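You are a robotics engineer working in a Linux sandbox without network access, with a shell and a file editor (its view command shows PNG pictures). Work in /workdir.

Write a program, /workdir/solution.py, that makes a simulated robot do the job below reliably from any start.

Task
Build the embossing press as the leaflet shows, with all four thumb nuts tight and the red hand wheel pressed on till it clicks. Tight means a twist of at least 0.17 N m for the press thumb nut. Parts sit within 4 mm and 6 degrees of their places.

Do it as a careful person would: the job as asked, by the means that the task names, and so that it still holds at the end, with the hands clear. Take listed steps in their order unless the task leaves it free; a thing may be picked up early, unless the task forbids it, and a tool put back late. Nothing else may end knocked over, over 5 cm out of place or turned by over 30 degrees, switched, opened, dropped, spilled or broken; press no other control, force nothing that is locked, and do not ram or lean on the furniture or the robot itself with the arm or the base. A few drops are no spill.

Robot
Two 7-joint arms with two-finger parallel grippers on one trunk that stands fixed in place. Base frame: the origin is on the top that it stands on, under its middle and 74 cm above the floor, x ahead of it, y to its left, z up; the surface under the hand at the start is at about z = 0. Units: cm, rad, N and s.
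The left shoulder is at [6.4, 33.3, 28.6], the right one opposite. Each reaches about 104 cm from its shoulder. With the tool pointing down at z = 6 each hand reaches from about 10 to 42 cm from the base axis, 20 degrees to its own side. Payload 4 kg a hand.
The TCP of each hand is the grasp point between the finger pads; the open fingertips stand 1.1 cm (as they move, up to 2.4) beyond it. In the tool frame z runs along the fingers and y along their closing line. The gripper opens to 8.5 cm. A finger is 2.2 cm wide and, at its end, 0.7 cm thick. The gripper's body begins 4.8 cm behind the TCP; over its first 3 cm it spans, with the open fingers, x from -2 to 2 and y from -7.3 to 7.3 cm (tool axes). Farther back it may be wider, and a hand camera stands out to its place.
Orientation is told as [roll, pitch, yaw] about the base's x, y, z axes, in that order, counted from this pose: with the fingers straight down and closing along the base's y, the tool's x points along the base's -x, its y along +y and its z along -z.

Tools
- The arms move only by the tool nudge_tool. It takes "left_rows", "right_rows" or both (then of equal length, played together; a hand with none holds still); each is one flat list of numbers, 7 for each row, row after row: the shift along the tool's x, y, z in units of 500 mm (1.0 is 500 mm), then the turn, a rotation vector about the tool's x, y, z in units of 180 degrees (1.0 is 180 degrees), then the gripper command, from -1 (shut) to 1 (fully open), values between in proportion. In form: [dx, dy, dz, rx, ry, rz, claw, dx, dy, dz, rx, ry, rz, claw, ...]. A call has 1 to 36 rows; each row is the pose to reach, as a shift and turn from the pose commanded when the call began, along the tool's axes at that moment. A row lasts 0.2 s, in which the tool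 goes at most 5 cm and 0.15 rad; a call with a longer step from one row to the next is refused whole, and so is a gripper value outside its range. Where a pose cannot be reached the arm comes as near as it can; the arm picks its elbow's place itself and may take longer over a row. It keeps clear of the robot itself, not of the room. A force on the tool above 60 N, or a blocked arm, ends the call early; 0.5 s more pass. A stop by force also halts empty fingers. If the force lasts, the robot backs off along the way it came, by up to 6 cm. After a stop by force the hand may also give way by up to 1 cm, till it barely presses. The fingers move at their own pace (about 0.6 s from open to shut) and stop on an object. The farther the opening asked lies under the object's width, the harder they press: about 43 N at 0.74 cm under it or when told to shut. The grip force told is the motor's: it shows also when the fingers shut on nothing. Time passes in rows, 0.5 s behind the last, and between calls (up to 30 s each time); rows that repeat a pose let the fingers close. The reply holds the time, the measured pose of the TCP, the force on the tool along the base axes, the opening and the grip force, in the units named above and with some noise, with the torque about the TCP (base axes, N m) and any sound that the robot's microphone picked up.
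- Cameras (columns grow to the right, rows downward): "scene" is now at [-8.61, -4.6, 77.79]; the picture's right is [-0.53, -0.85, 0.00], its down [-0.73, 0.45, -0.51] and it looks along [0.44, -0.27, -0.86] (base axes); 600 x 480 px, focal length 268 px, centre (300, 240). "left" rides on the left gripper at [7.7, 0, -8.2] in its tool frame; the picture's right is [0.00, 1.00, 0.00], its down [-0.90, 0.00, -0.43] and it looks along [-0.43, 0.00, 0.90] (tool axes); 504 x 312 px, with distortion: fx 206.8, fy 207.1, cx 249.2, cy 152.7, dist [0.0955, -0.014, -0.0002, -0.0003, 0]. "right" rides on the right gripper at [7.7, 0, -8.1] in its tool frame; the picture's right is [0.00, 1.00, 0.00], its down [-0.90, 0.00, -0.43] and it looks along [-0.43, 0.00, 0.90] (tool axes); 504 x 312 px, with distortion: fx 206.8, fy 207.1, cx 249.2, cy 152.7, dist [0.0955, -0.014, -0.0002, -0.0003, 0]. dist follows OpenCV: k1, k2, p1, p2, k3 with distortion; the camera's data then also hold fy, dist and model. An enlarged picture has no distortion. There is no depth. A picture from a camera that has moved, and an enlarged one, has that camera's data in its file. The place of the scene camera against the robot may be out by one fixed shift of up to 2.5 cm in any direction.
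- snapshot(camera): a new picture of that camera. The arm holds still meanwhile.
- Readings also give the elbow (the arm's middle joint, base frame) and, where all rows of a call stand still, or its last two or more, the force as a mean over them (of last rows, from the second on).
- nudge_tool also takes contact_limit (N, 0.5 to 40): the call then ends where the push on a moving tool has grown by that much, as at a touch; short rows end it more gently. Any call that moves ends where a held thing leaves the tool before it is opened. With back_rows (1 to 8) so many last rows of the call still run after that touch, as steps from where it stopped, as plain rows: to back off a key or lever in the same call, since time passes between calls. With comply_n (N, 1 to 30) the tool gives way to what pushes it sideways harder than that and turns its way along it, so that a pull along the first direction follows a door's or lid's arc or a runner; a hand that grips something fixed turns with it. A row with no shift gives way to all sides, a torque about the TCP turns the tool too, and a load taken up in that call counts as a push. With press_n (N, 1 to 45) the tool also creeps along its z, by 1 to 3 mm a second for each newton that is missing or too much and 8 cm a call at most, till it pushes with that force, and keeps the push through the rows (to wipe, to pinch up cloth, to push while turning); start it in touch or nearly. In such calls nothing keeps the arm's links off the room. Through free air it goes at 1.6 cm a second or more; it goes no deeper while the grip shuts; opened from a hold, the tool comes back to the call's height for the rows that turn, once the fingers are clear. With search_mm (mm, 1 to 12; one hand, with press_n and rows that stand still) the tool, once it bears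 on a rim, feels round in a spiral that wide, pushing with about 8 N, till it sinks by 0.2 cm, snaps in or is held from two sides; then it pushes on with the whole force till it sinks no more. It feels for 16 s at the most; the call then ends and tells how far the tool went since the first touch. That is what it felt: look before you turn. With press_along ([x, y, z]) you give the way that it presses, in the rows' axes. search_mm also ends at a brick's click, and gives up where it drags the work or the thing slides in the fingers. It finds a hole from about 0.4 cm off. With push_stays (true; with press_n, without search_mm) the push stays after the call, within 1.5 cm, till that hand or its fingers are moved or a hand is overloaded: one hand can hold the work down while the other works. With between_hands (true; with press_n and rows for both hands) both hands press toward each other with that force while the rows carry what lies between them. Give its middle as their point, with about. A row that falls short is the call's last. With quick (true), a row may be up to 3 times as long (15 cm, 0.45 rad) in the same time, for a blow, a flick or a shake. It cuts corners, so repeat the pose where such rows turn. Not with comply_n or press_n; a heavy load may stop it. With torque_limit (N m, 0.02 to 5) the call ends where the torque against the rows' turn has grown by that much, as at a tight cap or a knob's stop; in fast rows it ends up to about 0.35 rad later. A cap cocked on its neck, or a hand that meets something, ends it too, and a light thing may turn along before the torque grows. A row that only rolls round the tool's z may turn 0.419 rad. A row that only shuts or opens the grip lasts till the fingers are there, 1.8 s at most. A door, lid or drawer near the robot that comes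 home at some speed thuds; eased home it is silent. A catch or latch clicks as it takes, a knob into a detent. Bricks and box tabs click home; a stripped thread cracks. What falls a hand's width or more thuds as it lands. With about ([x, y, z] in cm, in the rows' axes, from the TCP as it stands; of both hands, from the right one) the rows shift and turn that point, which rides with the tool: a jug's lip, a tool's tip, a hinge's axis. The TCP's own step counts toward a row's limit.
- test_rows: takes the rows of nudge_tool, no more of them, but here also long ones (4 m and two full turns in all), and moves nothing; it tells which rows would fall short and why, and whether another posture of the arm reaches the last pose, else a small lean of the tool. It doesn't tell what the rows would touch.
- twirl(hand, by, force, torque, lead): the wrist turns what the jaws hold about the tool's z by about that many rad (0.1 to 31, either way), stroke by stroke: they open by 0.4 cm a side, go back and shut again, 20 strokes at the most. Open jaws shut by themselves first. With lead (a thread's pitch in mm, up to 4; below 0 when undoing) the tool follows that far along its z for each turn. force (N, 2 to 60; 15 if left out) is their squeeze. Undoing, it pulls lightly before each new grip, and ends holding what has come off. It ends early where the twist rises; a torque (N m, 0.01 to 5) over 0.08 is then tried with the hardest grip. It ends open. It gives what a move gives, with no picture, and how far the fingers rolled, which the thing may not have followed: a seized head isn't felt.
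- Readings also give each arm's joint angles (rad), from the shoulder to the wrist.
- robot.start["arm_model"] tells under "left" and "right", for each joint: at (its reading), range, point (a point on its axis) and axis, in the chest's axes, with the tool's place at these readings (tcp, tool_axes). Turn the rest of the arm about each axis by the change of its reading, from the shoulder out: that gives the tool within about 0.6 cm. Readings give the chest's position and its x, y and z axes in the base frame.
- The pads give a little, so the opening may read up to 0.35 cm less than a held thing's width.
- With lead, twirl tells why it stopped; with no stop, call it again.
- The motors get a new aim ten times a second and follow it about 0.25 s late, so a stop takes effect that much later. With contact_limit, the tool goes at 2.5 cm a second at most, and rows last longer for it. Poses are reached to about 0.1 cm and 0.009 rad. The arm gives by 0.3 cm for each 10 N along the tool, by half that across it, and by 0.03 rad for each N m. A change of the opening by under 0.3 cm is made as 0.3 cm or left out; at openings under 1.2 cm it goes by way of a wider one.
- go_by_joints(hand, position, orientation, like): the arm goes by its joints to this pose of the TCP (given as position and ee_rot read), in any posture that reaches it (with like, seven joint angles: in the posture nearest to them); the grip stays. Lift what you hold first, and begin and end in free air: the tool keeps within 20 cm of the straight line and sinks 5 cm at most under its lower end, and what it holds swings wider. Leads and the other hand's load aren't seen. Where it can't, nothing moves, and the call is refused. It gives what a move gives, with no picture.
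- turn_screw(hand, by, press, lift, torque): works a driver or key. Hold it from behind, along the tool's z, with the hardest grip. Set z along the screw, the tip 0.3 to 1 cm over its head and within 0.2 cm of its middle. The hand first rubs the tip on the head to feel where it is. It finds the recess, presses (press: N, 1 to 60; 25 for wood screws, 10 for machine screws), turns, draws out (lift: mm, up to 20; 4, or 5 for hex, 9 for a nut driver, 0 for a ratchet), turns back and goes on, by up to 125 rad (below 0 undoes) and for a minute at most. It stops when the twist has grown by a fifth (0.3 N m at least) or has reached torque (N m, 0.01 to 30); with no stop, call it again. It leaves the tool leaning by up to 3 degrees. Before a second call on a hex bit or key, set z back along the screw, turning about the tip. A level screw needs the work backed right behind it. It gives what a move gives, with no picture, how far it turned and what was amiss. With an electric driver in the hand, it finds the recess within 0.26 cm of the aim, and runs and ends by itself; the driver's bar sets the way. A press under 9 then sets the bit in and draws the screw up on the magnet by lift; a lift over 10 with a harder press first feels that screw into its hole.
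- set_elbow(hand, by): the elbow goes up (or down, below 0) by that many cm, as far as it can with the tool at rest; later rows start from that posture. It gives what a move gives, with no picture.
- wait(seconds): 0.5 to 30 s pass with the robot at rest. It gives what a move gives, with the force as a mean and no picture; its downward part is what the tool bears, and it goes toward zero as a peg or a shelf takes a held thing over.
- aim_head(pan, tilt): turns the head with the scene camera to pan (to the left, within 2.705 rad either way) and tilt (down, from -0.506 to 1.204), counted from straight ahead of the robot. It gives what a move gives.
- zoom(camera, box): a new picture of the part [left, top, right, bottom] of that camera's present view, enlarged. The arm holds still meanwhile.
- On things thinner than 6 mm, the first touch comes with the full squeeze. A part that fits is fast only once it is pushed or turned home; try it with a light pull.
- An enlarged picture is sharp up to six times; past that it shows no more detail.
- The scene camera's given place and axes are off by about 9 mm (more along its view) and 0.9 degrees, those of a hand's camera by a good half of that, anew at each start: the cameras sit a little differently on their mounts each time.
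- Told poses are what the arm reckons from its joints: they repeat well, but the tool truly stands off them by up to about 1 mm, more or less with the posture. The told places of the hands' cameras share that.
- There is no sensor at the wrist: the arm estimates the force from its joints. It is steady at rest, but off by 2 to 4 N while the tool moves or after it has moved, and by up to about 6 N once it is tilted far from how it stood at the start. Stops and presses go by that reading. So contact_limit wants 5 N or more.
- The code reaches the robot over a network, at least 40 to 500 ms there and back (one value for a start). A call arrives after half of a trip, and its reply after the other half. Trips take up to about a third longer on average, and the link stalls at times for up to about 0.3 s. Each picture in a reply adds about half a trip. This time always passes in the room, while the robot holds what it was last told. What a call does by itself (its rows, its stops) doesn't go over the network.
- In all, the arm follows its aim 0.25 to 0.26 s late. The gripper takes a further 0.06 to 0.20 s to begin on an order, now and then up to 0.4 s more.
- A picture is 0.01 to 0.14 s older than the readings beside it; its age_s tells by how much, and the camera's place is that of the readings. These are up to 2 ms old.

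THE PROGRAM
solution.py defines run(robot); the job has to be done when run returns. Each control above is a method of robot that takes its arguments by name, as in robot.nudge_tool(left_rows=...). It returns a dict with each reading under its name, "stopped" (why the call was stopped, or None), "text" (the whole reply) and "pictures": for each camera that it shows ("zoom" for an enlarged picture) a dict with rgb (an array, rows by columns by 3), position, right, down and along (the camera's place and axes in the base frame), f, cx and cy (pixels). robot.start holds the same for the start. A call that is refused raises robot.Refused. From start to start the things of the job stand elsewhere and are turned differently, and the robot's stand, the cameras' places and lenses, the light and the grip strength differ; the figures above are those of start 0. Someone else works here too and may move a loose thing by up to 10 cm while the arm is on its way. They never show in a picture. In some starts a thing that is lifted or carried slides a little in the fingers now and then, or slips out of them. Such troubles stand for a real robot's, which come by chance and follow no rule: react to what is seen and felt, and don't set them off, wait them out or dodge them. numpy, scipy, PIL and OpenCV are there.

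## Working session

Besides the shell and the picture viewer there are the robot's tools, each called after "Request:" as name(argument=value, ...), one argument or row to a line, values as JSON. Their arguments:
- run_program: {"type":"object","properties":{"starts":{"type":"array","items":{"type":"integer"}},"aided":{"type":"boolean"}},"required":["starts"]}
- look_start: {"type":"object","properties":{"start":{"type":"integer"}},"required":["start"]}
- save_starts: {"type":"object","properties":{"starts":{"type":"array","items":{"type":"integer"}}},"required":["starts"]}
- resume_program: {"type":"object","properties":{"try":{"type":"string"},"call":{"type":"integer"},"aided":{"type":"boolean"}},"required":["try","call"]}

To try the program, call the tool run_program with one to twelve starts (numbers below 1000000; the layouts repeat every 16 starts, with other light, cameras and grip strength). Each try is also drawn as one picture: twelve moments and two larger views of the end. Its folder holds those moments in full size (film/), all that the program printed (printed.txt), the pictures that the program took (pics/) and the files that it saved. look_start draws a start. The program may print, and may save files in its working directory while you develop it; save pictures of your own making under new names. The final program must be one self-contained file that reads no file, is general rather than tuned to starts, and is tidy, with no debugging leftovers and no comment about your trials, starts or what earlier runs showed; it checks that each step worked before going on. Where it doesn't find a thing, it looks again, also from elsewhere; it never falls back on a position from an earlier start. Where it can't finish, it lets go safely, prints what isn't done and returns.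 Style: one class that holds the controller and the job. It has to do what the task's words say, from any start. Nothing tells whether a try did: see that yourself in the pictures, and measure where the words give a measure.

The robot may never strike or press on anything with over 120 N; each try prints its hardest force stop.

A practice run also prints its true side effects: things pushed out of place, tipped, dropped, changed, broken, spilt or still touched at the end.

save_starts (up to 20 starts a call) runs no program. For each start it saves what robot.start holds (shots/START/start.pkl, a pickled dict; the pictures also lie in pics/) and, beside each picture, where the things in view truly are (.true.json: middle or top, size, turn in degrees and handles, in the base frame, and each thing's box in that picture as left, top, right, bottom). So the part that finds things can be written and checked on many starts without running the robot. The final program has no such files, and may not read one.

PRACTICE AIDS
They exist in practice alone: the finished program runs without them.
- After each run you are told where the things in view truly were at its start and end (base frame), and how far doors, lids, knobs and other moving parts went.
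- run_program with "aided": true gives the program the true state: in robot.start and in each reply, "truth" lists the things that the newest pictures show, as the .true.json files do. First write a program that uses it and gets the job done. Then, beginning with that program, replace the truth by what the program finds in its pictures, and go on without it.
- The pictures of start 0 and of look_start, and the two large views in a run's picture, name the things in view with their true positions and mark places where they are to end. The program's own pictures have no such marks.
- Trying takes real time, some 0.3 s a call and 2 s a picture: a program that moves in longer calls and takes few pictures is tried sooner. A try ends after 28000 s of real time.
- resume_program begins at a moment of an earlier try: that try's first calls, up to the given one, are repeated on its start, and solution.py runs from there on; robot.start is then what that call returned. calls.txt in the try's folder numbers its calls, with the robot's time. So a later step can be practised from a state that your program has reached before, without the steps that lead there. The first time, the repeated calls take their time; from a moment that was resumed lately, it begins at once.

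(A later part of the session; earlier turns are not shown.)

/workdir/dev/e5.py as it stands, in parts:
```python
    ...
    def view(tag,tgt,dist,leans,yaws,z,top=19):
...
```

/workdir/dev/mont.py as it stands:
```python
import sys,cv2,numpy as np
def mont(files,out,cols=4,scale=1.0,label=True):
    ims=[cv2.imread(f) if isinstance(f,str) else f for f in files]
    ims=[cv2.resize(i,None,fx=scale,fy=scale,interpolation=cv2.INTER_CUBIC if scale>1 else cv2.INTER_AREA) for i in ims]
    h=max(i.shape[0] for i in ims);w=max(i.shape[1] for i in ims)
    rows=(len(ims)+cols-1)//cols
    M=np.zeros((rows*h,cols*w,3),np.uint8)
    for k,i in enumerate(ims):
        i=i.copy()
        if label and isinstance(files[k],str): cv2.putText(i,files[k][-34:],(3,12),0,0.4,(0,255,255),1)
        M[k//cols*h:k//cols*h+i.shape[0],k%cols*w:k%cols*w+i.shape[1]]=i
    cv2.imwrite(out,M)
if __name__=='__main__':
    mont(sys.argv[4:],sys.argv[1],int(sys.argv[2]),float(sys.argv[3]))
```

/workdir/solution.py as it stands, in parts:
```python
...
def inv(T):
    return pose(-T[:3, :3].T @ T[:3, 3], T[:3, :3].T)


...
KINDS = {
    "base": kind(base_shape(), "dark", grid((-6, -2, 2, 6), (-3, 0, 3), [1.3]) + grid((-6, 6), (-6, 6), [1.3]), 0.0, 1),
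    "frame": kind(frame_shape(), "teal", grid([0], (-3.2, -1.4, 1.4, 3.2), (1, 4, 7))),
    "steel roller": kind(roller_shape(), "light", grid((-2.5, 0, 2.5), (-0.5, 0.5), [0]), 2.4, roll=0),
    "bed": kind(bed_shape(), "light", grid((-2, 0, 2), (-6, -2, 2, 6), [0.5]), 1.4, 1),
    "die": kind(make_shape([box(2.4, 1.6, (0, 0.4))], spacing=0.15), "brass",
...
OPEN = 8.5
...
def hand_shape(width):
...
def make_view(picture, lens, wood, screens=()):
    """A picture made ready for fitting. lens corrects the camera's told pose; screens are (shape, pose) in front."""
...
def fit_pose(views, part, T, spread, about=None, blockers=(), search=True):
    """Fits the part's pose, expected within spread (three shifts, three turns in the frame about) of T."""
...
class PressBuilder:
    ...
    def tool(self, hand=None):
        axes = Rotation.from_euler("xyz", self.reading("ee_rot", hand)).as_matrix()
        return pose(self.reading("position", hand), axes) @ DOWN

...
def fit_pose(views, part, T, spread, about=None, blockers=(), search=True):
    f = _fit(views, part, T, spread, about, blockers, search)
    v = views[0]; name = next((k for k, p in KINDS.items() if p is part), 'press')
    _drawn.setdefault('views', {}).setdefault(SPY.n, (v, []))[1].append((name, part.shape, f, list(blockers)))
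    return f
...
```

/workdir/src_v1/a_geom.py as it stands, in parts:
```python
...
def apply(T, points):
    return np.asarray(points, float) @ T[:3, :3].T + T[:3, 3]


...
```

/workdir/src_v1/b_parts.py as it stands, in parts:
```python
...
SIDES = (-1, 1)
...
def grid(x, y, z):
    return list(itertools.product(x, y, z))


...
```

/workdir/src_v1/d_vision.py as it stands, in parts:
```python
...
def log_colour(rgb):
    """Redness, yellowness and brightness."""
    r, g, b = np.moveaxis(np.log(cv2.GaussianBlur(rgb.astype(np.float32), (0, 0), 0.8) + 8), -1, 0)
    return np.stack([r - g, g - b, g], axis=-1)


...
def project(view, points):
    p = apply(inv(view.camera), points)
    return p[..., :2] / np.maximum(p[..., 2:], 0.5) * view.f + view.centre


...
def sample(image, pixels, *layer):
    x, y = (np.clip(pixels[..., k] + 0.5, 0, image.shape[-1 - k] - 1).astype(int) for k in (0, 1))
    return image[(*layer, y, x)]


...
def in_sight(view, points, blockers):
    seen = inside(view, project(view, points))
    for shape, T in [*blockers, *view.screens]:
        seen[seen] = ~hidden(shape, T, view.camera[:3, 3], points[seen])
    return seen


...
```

```bash
cd /workdir && grep -l "left the tool" runs/019*/printed.txt; grep -h "heard" runs/019*/printed.txt | cut -c1-150 | sort | uniq | head -20; echo; for s in 51 52 53 55 50 48; do echo == $s; grep -A14 "checkpoint bed" runs/019_start$s/printed.txt | grep -E "observe|lower|inspect|recheck" | cut -c1-170; done; echo; grep -E "calibrated|station|slid|base|things" runs/019_start53/printed.txt | cut -c1-250 | head -20; grep -A16 "checkpoint frame" runs/019_start49/printed.txt | cut -c1-170
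```

```text
   # 428 nudge_tool | heard: snap
   # 460 nudge_tool | heard: snap
   # 480 nudge_tool | heard: snap

== 51
 171  366.4 recheck bed 0.788 [ 0.116  0.12   0.    -0.    -0.     0.001]
 183  391.9 observe 0.733 [-0.04  -0.041 -0.094 -0.    -0.006  0.003] 0.829 [-0.029 -0.055 -0.028 -0.001 -0.    -0.003]
 187  397.0 observe 0.845 [ 0.018  0.011 -0.045 -0.     0.015  0.   ] 0.730 [-0.27  -0.074  0.    -0.     0.    -0.002]
 191  402.2 lower row 5: CONTACT 0.553 [0. 0.]
 194  406.1 lower row 6: CONTACT 0.139 [0.07 0.  ]
 197  408.4 inspect bed 0.825 1331.686 [ 0.251 -0.019  0.224  0.004 -0.003 -0.003]
== 52
 141  303.8 recheck bed 0.798 [ 0.079  0.002  0.     0.    -0.    -0.004]
 152  322.6 observe 0.972 [ 0.11   0.062  0.    -0.     0.004  0.   ] 0.884 [-0.03   0.022  0.02   0.     0.     0.001]
 156  327.4 observe 0.965 [ 0.013  0.008 -0.014 -0.     0.001 -0.   ] 0.842 [-0.001 -0.014  0.014 -0.     0.     0.005]
 160  333.1 lower row 9: CONTACT 0.023 [0. 0.]
 163  335.2 inspect bed 0.981 675.631 [ 0.019  0.05   0.082 -0.001 -0.     0.003]
 167  345.6 recheck die 0.791 [ 0.006 -0.015  0.    -0.     0.    -0.004]
== 53
 159  340.1 recheck bed 0.697 [ 0.117  0.042  0.     0.    -0.    -0.003]
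 170  361.1 observe 0.884 [ 0.03   0.108 -0.025  0.     0.006  0.004] 0.794 [ 0.02  -0.049 -0.014  0.     0.    -0.003]
 174  366.6 observe 0.678 [ 0.053  0.011 -0.033  0.     0.002 -0.001] 0.802 [ 0.077  0.003  0.023 -0.    -0.001  0.003]
 178  373.3 lower row 9: CONTACT 0.073 [0. 0.]
 181  375.9 inspect bed 0.956 644.395 [ 0.045 -0.02   0.099 -0.002 -0.003  0.002]
 185  382.5 recheck die 0.304 [-0.644  0.133  0.    -0.    -0.     0.003]
== 55
 155  318.3 recheck bed 0.880 [ 0.054  0.02   0.    -0.    -0.    -0.   ]
 167  342.4 observe 0.939 [-0.006 -0.023 -0.029  0.    -0.002  0.002] 0.891 [-0.017 -0.037 -0.045 -0.001 -0.     0.001]
 171  347.3 observe 0.649 [-0.002  0.002 -0.011 -0.     0.002  0.001] 0.941 [ 0.014 -0.058 -0.007 -0.     0.     0.   ]
 175  353.0 lower row 9: CONTACT 0.129 [0. 0.]
 178  355.1 inspect bed 0.755 1602.522 [ 0.048 -0.039  0.14   0.001  0.001 -0.001]
 182  360.9 recheck die 0.966 [ 0.058  0.085  0.     0.    -0.     0.008]
== 50
 177  395.2 recheck bed 0.896 [ 0.02   0.076  0.    -0.    -0.    -0.004]
 189  423.5 observe 0.903 [ 0.03  -0.026  0.044 -0.    -0.     0.002] 0.852 [ 0.042 -0.071 -0.054 -0.001 -0.    -0.003]
 193  429.6 observe 0.551 [-0.005 -0.003  0.    -0.    -0.003  0.001] 0.932 [-0.011 -0.084 -0.009 -0.    -0.     0.001]
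 197  437.1 lower row 9: CONTACT 0.041 [0. 0.]
 200  440.0 inspect bed 0.715 1589.770 [0.039 0.126 0.154 0.001 0.003 0.001]
 204  447.1 recheck die 0.991 [-0.026  0.122  0.     0.     0.    -0.002]
== 48
 149  330.2 recheck bed 0.821 [ 0.129  0.081  0.    -0.     0.    -0.001]
 161  355.7 observe 0.929 [ 0.04   0.075 -0.083 -0.001  0.002 -0.   ] 0.850 [-0.053 -0.039 -0.01  -0.001 -0.    -0.003]
 165  360.9 observe 0.606 [-0.     0.006  0.007 -0.001 -0.008  0.001] 0.695 [-0.039  0.28  -0.013  0.    -0.     0.001]
 169  366.9 lower row 8: CONTACT 0.111 [0. 0.]
 172  369.4 inspect bed 0.817 1447.789 [ 0.026 -0.047  0.176  0.002  0.    -0.007]
 176  376.5 recheck die 0.977 [0.018 0.045 0.    0.    0.    0.012]

  25   53.2 calibrated [ 0.253 -0.136  0.934 -0.004 -0.002  0.008] 0.001 -1.612
  40   88.1 things [] [('base', 0.95), ('wheel', 1.76), ('top plate', 1.09), ('frame', 0.98), ('steel roller', 0.97), ('frame', 0.94), ('nut', 1.22), ('nut', 1.15), ('bed', 0.81), ('nut', 1.1), ('nut', 1.09), ('die', 0.76), ('block', 0.99), ('block',
  40   88.1 station [ 34.42  -42.806   0.   ] 12.500 0.000 30.070
  40   88.1 plan base 5.905
  40   88.1 slide 2.203 wall faces 1
  40   88.1 plan base 5.905
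  43   93.5 recheck base 0.776 [ 0.024  0.006 -0.    -0.    -0.     0.002]
  53  118.9 slid None [ 0.162 -0.122  0.249 -0.017  0.007 -0.008] [  1.6   0.  -14.6] [0.39 0.54 0.1 ] 0.99
  57  124.4 recheck base 0.783 [-0.016  0.086  0.    -0.    -0.    -0.001]
  76  171.2 calibrated [ 0.205 -0.164  0.96  -0.005 -0.     0.005] 0.001 -22.565
[('embossing press base', [34.3, -43.0, 6.3], 70.0, 0), ('teal side frame', [35.8, -39.1, 5.8], 70.0, 0), ('orange pressure block', [20.0, -60.2, 1.7], 88.0, 0), ('teal side frame', [33.0, -46.9, 5.8], 70.0, 0), ('orange pressure block', [25.4, -60.4
  68  145.4 === checkpoint frame cpu 23
  68  145.4 plan frame 0.156
  71  150.6 recheck frame 0.753 [ 0.017 -0.013 -0.     0.    -0.    -0.003]
  79  161.8 grip None 7.21 [ 0.009 -0.001 -0.061  0.    -0.003  0.001]
  79  161.8 carry 0.257 [11. 13. 13. 13. 12. 11. 12. 17. 22. 22. 22. 22. 22.]
  82  169.2 observe 0.866 [-0.17  -0.015  0.087 -0.001 -0.005 -0.   ] 0.872 [-0.006  0.025  0.001  0.     0.     0.001]
   # 86 nudge_tool | row 7: CONTACT
  86  174.8 lower row 7: CONTACT 11.072 [0. 0.]
   # 89 nudge_tool | row 17: CONTACT
  89  180.8 lower row 17: CONTACT 9.092 [0.07 0.  ]
   # 93 nudge_tool | row 29: CONTACT
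  93  196.8 lower row 29: CONTACT -0.058 [0.07 0.  ]
  96  198.9 inspect frame 0.788 1587.035 [ 0.098 -0.051 -0.143  0.001 -0.001 -0.001]
  96  198.9 === checkpoint frame cpu 25
  96  198.9 plan frame 0.140
 100  206.2 recheck frame 0.829 [-0.029  0.015 -0.    -0.    -0.    -0.008]
 108  217.2 grip None 7.21 [-0.008  0.005  0.029 -0.005  0.003 -0.002]
 108  217.2 carry 0.314 [11. 11. 13. 13. 13. 13. 12. 12. 11. 14. 19. 22. 22.]
 111  224.8 observe 0.870 [-0.196 -0.01   0.102 -0.001  0.002 -0.   ] 0.857 [-0.071 -0.023 -0.011 -0.     0.    -0.003]
   # 117 nudge_tool | row 7: CONTACT
 117  245.8 lower row 7: CONTACT 0.230 [0. 0.]
   # 120 nudge_tool | row 4: CONTACT
 120  249.1 lower row 4: CONTACT 0.250 [0.07 0.  ]
   # 123 nudge_tool | row 5: CONTACT
 123  252.7 lower row 5: CONTACT 0.250 [-0.07  0.  ]
   # 126 nudge_tool | row 4: CONTACT
 126  255.9 lower row 4: CONTACT 0.250 [0.035 0.061]
   # 129 nudge_tool | row 4: CONTACT
 129  259.3 lower row 4: CONTACT 0.250 [-0.035 -0.061]
   # 132 nudge_tool | row 4: CONTACT
```

```bash
cd /workdir && python3 dev/mont.py dev/m.png 3 0.55 runs/019_start51/fit_0183.jpg runs/019_start51/fit_0187.jpg runs/019_start51/fit_0197.jpg runs/019_start53/fit_0185.jpg runs/019_start54/fit_0078.jpg runs/019_start53/fit_0174.jpg $(ls runs/019_start53/fit_*.jpg | sed -n '2p;4p;6p')
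```

```text
(no output)
```

View /workdir/dev/m.png

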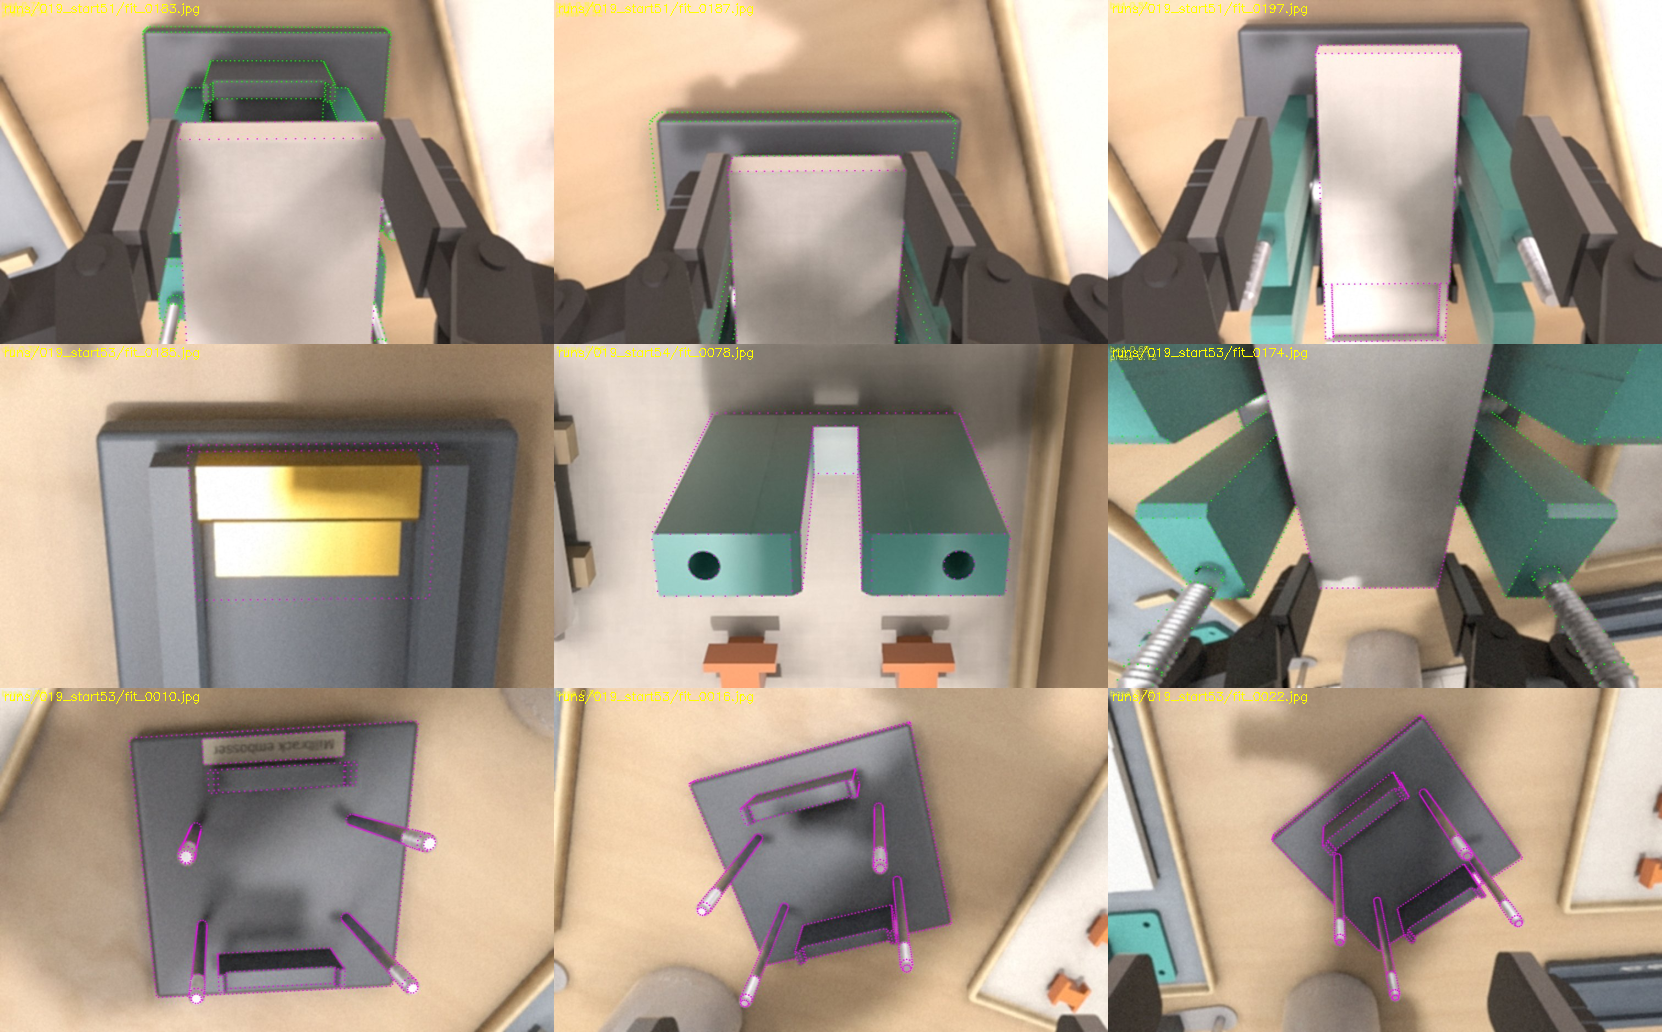

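```bash
cd /workdir && grep -v "^   #" runs/019_start52/printed.txt | sed -n '/checkpoint die/,/checkpoint block/p' | cut -c1-150; cat > dev/q1.py <<'EOF'
import sys,glob,pickle; sys.path.insert(0,'/workdir'); sys.path.insert(0,'/workdir/dev')
import solution as S; from solution import *
S.fit_pose=S._fit; fit_pose=S._fit
def load(f):
    d=pickle.load(open(f,'rb'))
    v=make_view(d['picture'],d['lens'],d['wood'],[(hand_shape(round(min(OPEN,d['w']),1)),d['tool'])]); v.tool=d['tool']
    return v,d
if __name__=='__main__':
  for f in sorted(glob.glob(f'/workdir/runs/{sys.argv[1]}/view_*.pkl')):
    v,d=load(f)
    bed=[t for t in d['things'] if t.name=='bed' and t.seat]
    if not bed: continue
    bed=bed[0]
    bl=[(KINDS[t.name].shape,t.pose) for t in d['things'] if t is not bed and (t.seat or t is d['held'])]
    if d['held']: bl.append((KINDS[d['held'].name].shape,v.tool@d['held'].in_hand))
    fit=fit_pose([v],KINDS['bed'],bed.pose,(0.1,0.4,0.01,0,0,0.01),blockers=bl)
    if fit.length>100: print(f[-8:-4],d['held'] and d['held'].name,round(fit.support,2),int(fit.length),(inv(d['press'].pose)@fit.pose)[:3,3].round(2))
EOF
python3 dev/q1.py 019_start52
```

```text
 163  335.2 === checkpoint die cpu 29
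 163  335.2 plan die 1.863
 167  345.6 recheck die 0.791 [ 0.006 -0.015  0.    -0.     0.    -0.004]
 175  356.7 grip None 4.8 [-0.02  -0.021 -0.029  0.     0.003 -0.002]
 175  356.7 carry 0.753 [ 5.  5.  5.  5.  5.  5.  5.  5.  9.  9. 13. 16. 16.]
 178  364.1 observe 0.910 [-0.057 -0.003 -0.004  0.001 -0.006 -0.002] 0.814 [ 0.001  0.045 -0.013  0.001 -0.    -0.004]
 182  368.9 observe 0.862 [ 0.029 -0.001 -0.026  0.    -0.003 -0.   ] 0.820 [ 0.017  0.063 -0.025  0.     0.001 -0.003]
 186  374.0 lower row 6: CONTACT 0.405 [0. 0.]
 189  378.1 lower row 7: CONTACT 0.074 [0.07 0.  ]
 192  380.1 inspect die 0.980 788.294 [ 0.063  0.036  0.216 -0.01   0.001  0.005]
 192  380.1 === checkpoint drive roller cpu 31
 192  380.1 plan drive roller 0.060
 196  387.5 recheck drive roller 0.766 [-0.077  0.    -0.    -0.    -0.     3.133]
 196  387.5 plan drive roller 0.207
 200  400.9 recheck drive roller 0.798 [-0.023 -0.009 -0.     0.    -0.    -3.141]
 200  400.9 plan drive roller 0.059
 204  414.3 recheck drive roller 0.789 [ 0.066 -0.006  0.     0.     0.    -0.002]
 212  425.1 grip None 2.94 [ 0.001  0.009 -0.03  -0.004  0.    -0.001]
 212  425.1 carry 0.471 [ 6.  6.  6.  6.  6.  8. 13. 16. 17. 17. 17. 17. 17.]
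 215  432.6 observe 0.817 [ 0.037  0.044 -0.022  0.    -0.007 -0.   ] 0.880 [ 0.009 -0.091 -0.008 -0.001  0.001  0.002]
 219  436.5 observe 0.816 [-0.106  0.011  0.054  0.     0.012 -0.001] 0.884 [ 0.008  0.003 -0.019 -0.001  0.001  0.   ]
 223  446.0 lower row 27: CONTACT 0.041 [0. 0.]
 226  448.3 inspect drive roller 0.694 642.068 [-0.068  0.043 -0.005 -0.    -0.001  0.003]
 226  448.3 === checkpoint block cpu 35
0163 None 0.95 679 [0.02 0.09 4.8 ]
0178 die 0.79 1274 [0.05 0.04 4.8 ]
0182 die 0.87 996 [-0.   -0.01  4.8 ]
0192 None 0.77 1666 [-0.02  0.19  4.8 ]
0215 drive roller 0.83 652 [-0.01  0.15  4.8 ]
0219 drive roller 0.84 674 [-0.02  0.24  4.8 ]
0226 None 0.83 896 [-0.07  0.25  4.8 ]
0241 block 0.79 1201 [0.01 0.27 4.8 ]
0245 block 0.83 1240 [0.05 0.28 4.8 ]
0266 block 0.8 1185 [0.05 0.21 4.8 ]
0270 block 0.82 1250 [-0.03  0.29  4.8 ]
0292 top plate 0.87 881 [-0.01  0.32  4.8 ]
0305 None 0.76 815 [0.02 0.26 4.8 ]
0319 nut 0.82 777 [0.08 0.27 4.8 ]
0326 None 0.7 724 [0.02 0.27 4.8 ]
0340 nut 0.92 575 [0.01 0.32 4.8 ]
0347 None 0.98 152 [0.07 0.36 4.8 ]
0361 nut 0.42 1021 [ 0.01 -0.24  4.8 ]
0380 None 0.33 297 [0.03 0.04 4.8 ]
0394 nut 0.93 580 [0.04 0.31 4.8 ]
0401 None 0.82 242 [0.04 0.36 4.8 ]
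0413 wheel 0.55 115 [-0.09  0.04  4.8 ]
0420 None 0.82 206 [-0.15  0.03  4.8 ]
```

```bash
cd /workdir && grep -h "things" runs/019*/printed.txt | sed 's/.*things//' | tr -d "'(),[]" | cut -c1-260; grep -h recheck runs/019*/printed.txt | awk '{n=$4; v=$5; if ($5 ~ /^[a-z]/) {n=$4" "$5; v=$6}; a[n]=a[n]" "substr(v,1,4)} END {for (k in a) print k, a[k]}' | cut -c1-200; python3 dev/mont.py dev/m.png 3 0.55 runs/019_start53/fit_0031.jpg runs/019_start53/fit_0034.jpg runs/019_start53/fit_0037.jpg runs/019_start52/fit_0167.jpg runs/019_start55/fit_0182.jpg runs/019_start52/fit_0182.jpg;  ls runs/019_start53/fit_00[2-4]*
```

```text
  base 1.01 wheel 1.75 die 1.14 top plate 1.1 block 1.08 frame 1.04 frame 1.03 block 1.03 bed 1.01 steel roller 0.94 nut 1.23 nut 1.16 nut 1.16 nut 1.12 drive roller 0.73
  base 0.9 wheel 1.77 top plate 1.12 die 1.11 frame 1.01 frame 1.01 block 1.01 block 0.98 bed 0.97 steel roller 0.97 nut 1.2 nut 1.14 nut 1.14 nut 1.06 drive roller 0.72
  base 1.06 wheel 1.67 die 1.12 top plate 1.11 bed 1.06 frame 1.03 frame 1.03 block 1.02 block 1.0 nut 1.22 steel roller 0.92 nut 1.13 nut 1.12 nut 0.98 drive roller 0.94
  base 0.98 wheel 1.72 top plate 1.09 frame 1.03 frame 1.01 steel roller 0.9 nut 1.2 nut 1.19 bed 0.88 nut 1.16 nut 1.1 die 0.71 block 1.04 block 0.93 drive roller 0.73
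  base 1.0 wheel 1.76 die 1.13 top plate 1.12 bed 1.05 nut 1.21 nut 1.19 nut 1.15 nut 1.11 block 1.08 block 1.04 frame 1.02 frame 0.89 drive roller 0.88 steel roller 0.79
  base 0.95 wheel 1.76 top plate 1.09 frame 0.98 steel roller 0.97 frame 0.94 nut 1.22 nut 1.15 bed 0.81 nut 1.1 nut 1.09 die 0.76 block 0.99 block 0.84 drive roller 0.8
  base 0.96 wheel 1.73 top plate 1.13 frame 1.04 bed 1.0 frame 0.96 steel roller 0.94 die 0.74 drive roller 0.72 nut 1.0 nut 0.97 nut 0.97 nut 0.89 block 0.98 block 0.77
  base 1.05 wheel 1.65 top plate 1.09 block 1.08 frame 1.07 die 1.07 bed 1.06 block 1.05 frame 0.97 nut 1.22 steel roller 0.92 nut 1.15 nut 1.11 nut 1.08 drive roller 0.85
bed  0.82 0.89 0.78 0.79 0.69 0.88
wheel  0.55 0.54 0.54
nut  0.77 0.67 0.76 0.71 0.76 0.77 0.76 0.76 0.77 0.78 0.76 0.72
block  0.86 0.86 0.84 0.86 0.87 0.88 0.87 0.87
base  0.86 0.86 0.81 0.82 0.84 0.81 0.79 0.85 0.76 0.77 0.77 0.78 0.82 0.78 0.83 0.83
die  0.97 0.99 0.79 0.30 0.96
top plate  0.91 0.84 0.89
drive roller  0.80 0.80 0.76 0.79 0.78 0.82
steel roller  0.77 0.72 0.64 0.72 0.66 0.72
frame  0.78 0.85 0.75 0.82 0.73 0.79 0.77 0.83 0.62 0.82 0.69 0.84 0.56 0.82 0.85
runs/019_start53/fit_0022.jpg
runs/019_start53/fit_0025.jpg
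runs/019_start53/fit_0028.jpg
runs/019_start53/fit_0031.jpg
runs/019_start53/fit_0034.jpg
runs/019_start53/fit_0037.jpg
runs/019_start53/fit_0040.jpg
runs/019_start53/fit_0043.jpg
```

View /workdir/dev/m.png

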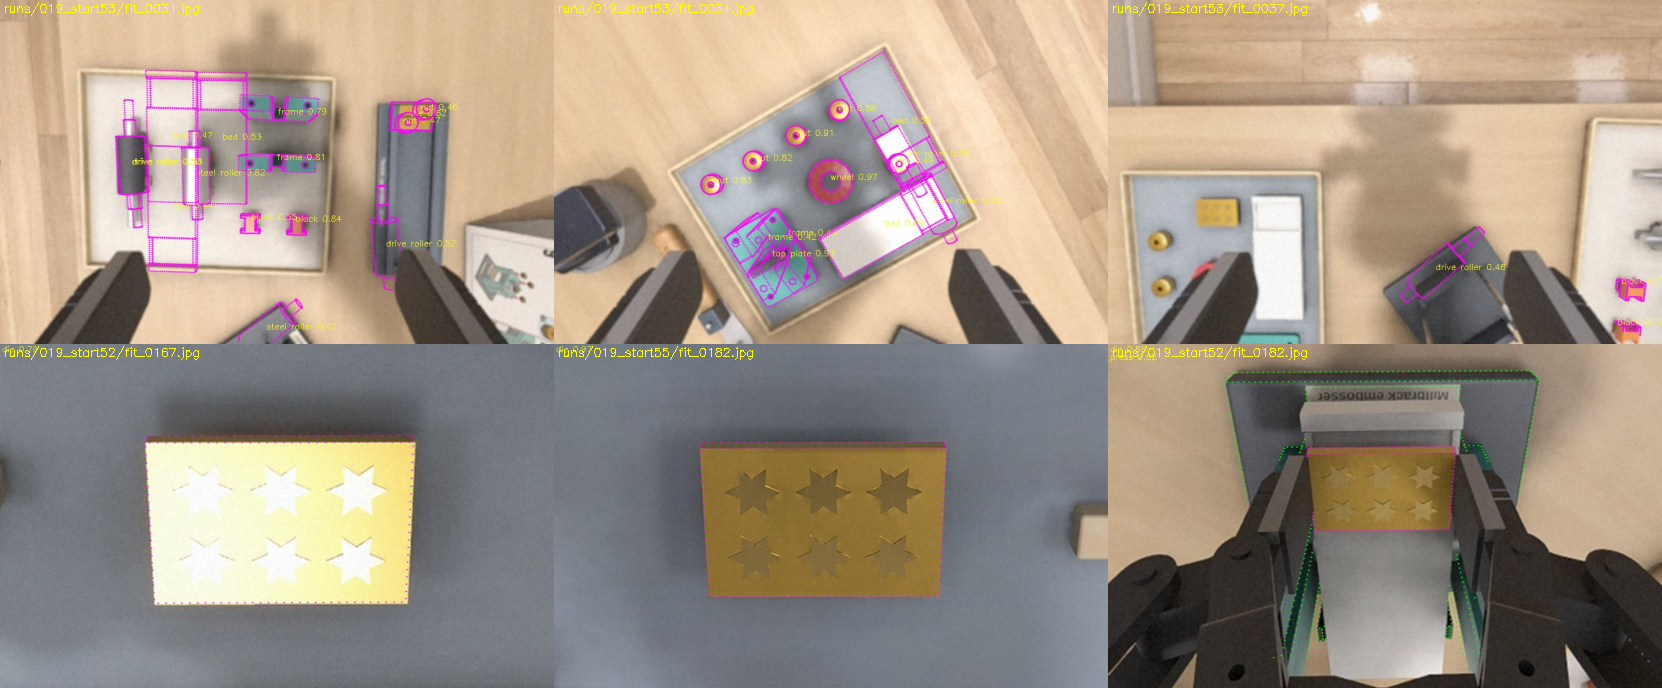

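```bash
cd /workdir && cat > dev/taps.py <<'EOF'
import sys,glob,re,collections
out=collections.defaultdict(list)
for f in sorted(glob.glob(f'/workdir/runs/{sys.argv[1]}*/log.txt') or glob.glob(f'/workdir/runs/{sys.argv[1]}*/printed.txt')):
    cur=None
    for l in open(f):
        m=re.search(r'checkpoint (.*) cpu',l)
        if m and m[1]!='twirl': cur=[]; out[m[1]].append(cur)
        m=re.search(r' lower .*?(-?\d+\.\d+) \[',l)
        if m and cur is not None: cur.append(float(m[1]))
for k,v in out.items():
    v=[c for c in v if c]
    if v: print(k,' | '.join(f'{len(c)-1}@{c[0]:.1f}>{c[-1]:.2f}' if len(c)>1 else f'{c[0]:.2f}' for c in v))
EOF
python3 dev/taps.py 019; grep -h inspect runs/019*/printed.txt | sed 's/.*inspect//' | sort | cut -c1-90 | awk 'NR%2==0'; grep -h " grip " runs/019*/printed.txt | awk '{printf "%s ", $5}'
```

```text
frame 1@9.1>-0.04 | -0.05 | 2@11.1>-0.06 | 28@0.2>0.21 | 10@11.0>-0.13 | -0.13 | 1@11.1>-0.04 | 1@9.1>-0.05 | 2@9.1>-0.11 | 2@9.0>-0.08 | 2@9.1>-0.07 | -0.04 | 2@9.1>-0.08 | -0.06
steel roller 0.05 | 0.06 | 0.11 | 0.07 | 0.10 | 0.03
bed 0.11 | 0.04 | 1@0.6>0.14 | 0.02 | 0.07 | 0.13
die 0.04 | 8@0.5>0.14 | 1@0.4>0.07 | -0.02
drive roller 0.05 | 0.08 | 0.04 | 2@3.0>0.09
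block -0.09 | 0.10 | 2@0.9>0.11 | -0.09 | -0.07 | -0.04 | -0.01
top plate 1@0.5>0.04 | 2@0.3>-0.04 | 12@2.4>0.00
nut 0.68 | 2@1.6>0.63 | 0.66 | 0.64 | 0.47 | 0.56 | 4@1.5>0.54 | 0.45 | 0.55 | 0.54 | 0.58 | 0.59
wheel -0.08 | -0.03 | 0.15
 bed 0.755 1602.522 [ 0.048 -0.039  0.14   0.001  0.001 -0.001]
 bed 0.825 1331.686 [ 0.251 -0.019  0.224  0.004 -0.003 -0.003]
 bed 0.981 675.631 [ 0.019  0.05   0.082 -0.001 -0.     0.003]
 block 0.885 838.442 [-0.027  0.042  0.011  0.014  0.002 -0.001]
 block 0.909 710.040 [ 0.053  0.069 -0.028 -0.006 -0.004 -0.001]
 block 0.923 793.646 [ 0.046 -0.027 -0.016  0.008  0.    -0.01 ]
 die 0.745 1044.136 [ 0.025 -0.087  0.341  0.003  0.001  0.001]
 die 0.980 788.294 [ 0.063  0.036  0.216 -0.01   0.001  0.005]
 drive roller 0.690 664.399 [ 0.019  0.007  0.04  -0.     0.002 -0.   ]
 drive roller 0.841 609.405 [ 0.048 -0.071  0.004 -0.     0.001 -0.006]
 frame 0.786 1558.615 [ 0.005  0.049 -0.118  0.003 -0.002 -0.005]
 frame 0.789 1650.630 [ 0.012  0.041 -0.144  0.002 -0.003  0.009]
 frame 0.800 1927.026 [-0.026 -0.011 -0.042 -0.001 -0.001 -0.001]
 frame 0.836 1900.753 [ 0.014  0.042 -0.121  0.001 -0.001 -0.007]
 frame 0.840 1896.672 [-0.056 -0.028 -0.07   0.    -0.     0.001]
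 frame 0.878 1963.260 [-0.043  0.008 -0.069  0.001 -0.002  0.005]
 frame 0.894 1675.461 [ 0.106 -0.057 -0.118 -0.    -0.003 -0.001]
 nut 0.614 739.340 [-0.048 -0.016  0.444 -0.001  0.007  0.   ]
 nut 0.641 760.294 [-0.04  -0.025  0.466 -0.001  0.005  0.   ]
 nut 0.644 732.073 [ 0.012 -0.037  0.44  -0.006 -0.002 -0.   ]
 nut 0.661 723.295 [-0.038 -0.057  0.444 -0.007  0.002  0.   ]
 nut 0.668 713.837 [-0.072 -0.053  0.473 -0.001  0.006  0.   ]
 nut 0.682 733.191 [-0.07  -0.012  0.442 -0.001  0.007  0.   ]
 steel roller 0.546 512.815 [ 0.057 -0.06  -0.016 -0.     0.003  0.002]
 steel roller 0.678 500.742 [ 0.117 -0.013 -0.019 -0.001 -0.001 -0.005]
 steel roller 0.759 506.866 [ 0.204  0.006  0.017 -0.     0.004 -0.005]
 top plate 0.866 1805.013 [ 0.027 -0.021  0.025  0.002  0.001 -0.001]
 wheel 0.505 836.181 [ 0.041  0.02   0.105 -0.001 -0.001 -0.   ]
 wheel 0.571 859.800 [ 0.058 -0.012  0.095 -0.     0.002 -0.   ]
1.01 7.2 7.2 3. 5.6 4.81 2.96 2.07 0. 1. 7.21 7.21 1.01 7.22 7.22 3. 5.66 4.8 3. 2.07 2.07 1.01 2.3 2.3 2.22 2.42 5.19 0.99 0.99 7.19 7.19 2.96 5.6 7.19 7.19 2.94 5.61 4.8 2.94 2.08 2.08 0.99 2.39 2.39 2.39 2.2 5.05 0.99 7.19 7.19 3.01 5.61 1. 0.99 7.19 7.19 3.01 5.61 4.8 2.94 2.08 2.08 0.99 2.33 2.33 2.23 2.39 5.21 
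```

```bash
cd /workdir && cat > dev/q2.py <<'EOF'
from q1 import *
base=KINDS['base']
def measure(view,T):
    out=[]
    c=log_colour(view.rgb)
    for sign in SIDES:
        vals=[]
        for xs in (np.linspace(-3,3,9),(-5.6,-4.6,4.6,5.6)):
            p=apply(T,grid(xs,(sign*5.8,sign*6.55),[1.4])); p=p[in_sight(view,p,[(base.shape,T)])]
            vals.append(np.median([sample(c[...,k],project(view,p)) for k in range(3)],axis=1) if len(p)>=4 else np.full(3,np.nan))
        out.append(vals[0]-vals[1])
    return out
for s in range(48,56):
    fs=sorted(glob.glob(f'/workdir/runs/019_start{s}/view_*.pkl'))
    T=pickle.load(open(fs[7],'rb'))['press'].pose
    row=[]
    for f in fs[1:7]:
        v,d=load(f); fit=fit_pose([v],base,T,(0.7,0.7,0.7,0.02,0.02,0.03)); a,b=measure(v,fit.pose)
        row.append(f'{a[0]+a[1]:.2f}/{a[2]:.2f} {b[0]+b[1]:.2f}/{b[2]:.2f}')
    print(s,' | '.join(row).replace('nan/nan','-'))
EOF
cd dev && python3 q2.py
```

```text
48 - 0.02/-0.02 | - 0.01/-0.06 | 0.17/0.59 0.01/-0.16 | 0.15/0.46 - | 0.19/0.75 - | - 0.02/0.11
49 0.17/0.51 0.02/-0.08 | 0.22/0.67 - | 0.21/0.60 0.03/-0.17 | - 0.02/-0.01 | 0.21/0.63 0.03/-0.35 | 0.21/0.84 -
50 0.17/0.63 0.02/-0.03 | - 0.03/-0.19 | - 0.02/-0.06 | 0.17/0.51 0.03/-0.26 | - 0.03/-0.17 | - 0.03/0.03
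51 - 0.04/-0.59 | 0.17/0.61 0.04/-0.38 | 0.17/0.62 - | 0.17/0.41 0.05/-0.49 | 0.21/0.66 - | 0.13/0.60 0.02/-0.01
52 - 0.02/-0.45 | 0.18/0.58 0.02/-0.13 | 0.19/0.23 - | 0.12/0.32 0.02/-0.20 | 0.18/0.55 - | 0.18/0.58 -
53 - 0.26/0.18 | 0.01/0.08 0.27/0.36 | 0.02/0.04 - | 0.01/-0.32 - | 0.01/-0.29 - | 0.01/-0.13 0.19/0.67
54 0.18/0.57 0.01/-0.01 | - 0.03/-0.21 | - 0.01/-0.13 | 0.20/0.51 0.03/-0.35 | - 0.03/-0.22 | - 0.02/0.08
55 - 0.01/-0.07 | 0.17/0.59 0.02/-0.09 | 0.17/0.57 - | 0.16/0.25 - | 0.21/0.47 - | - 0.02/-0.03
```

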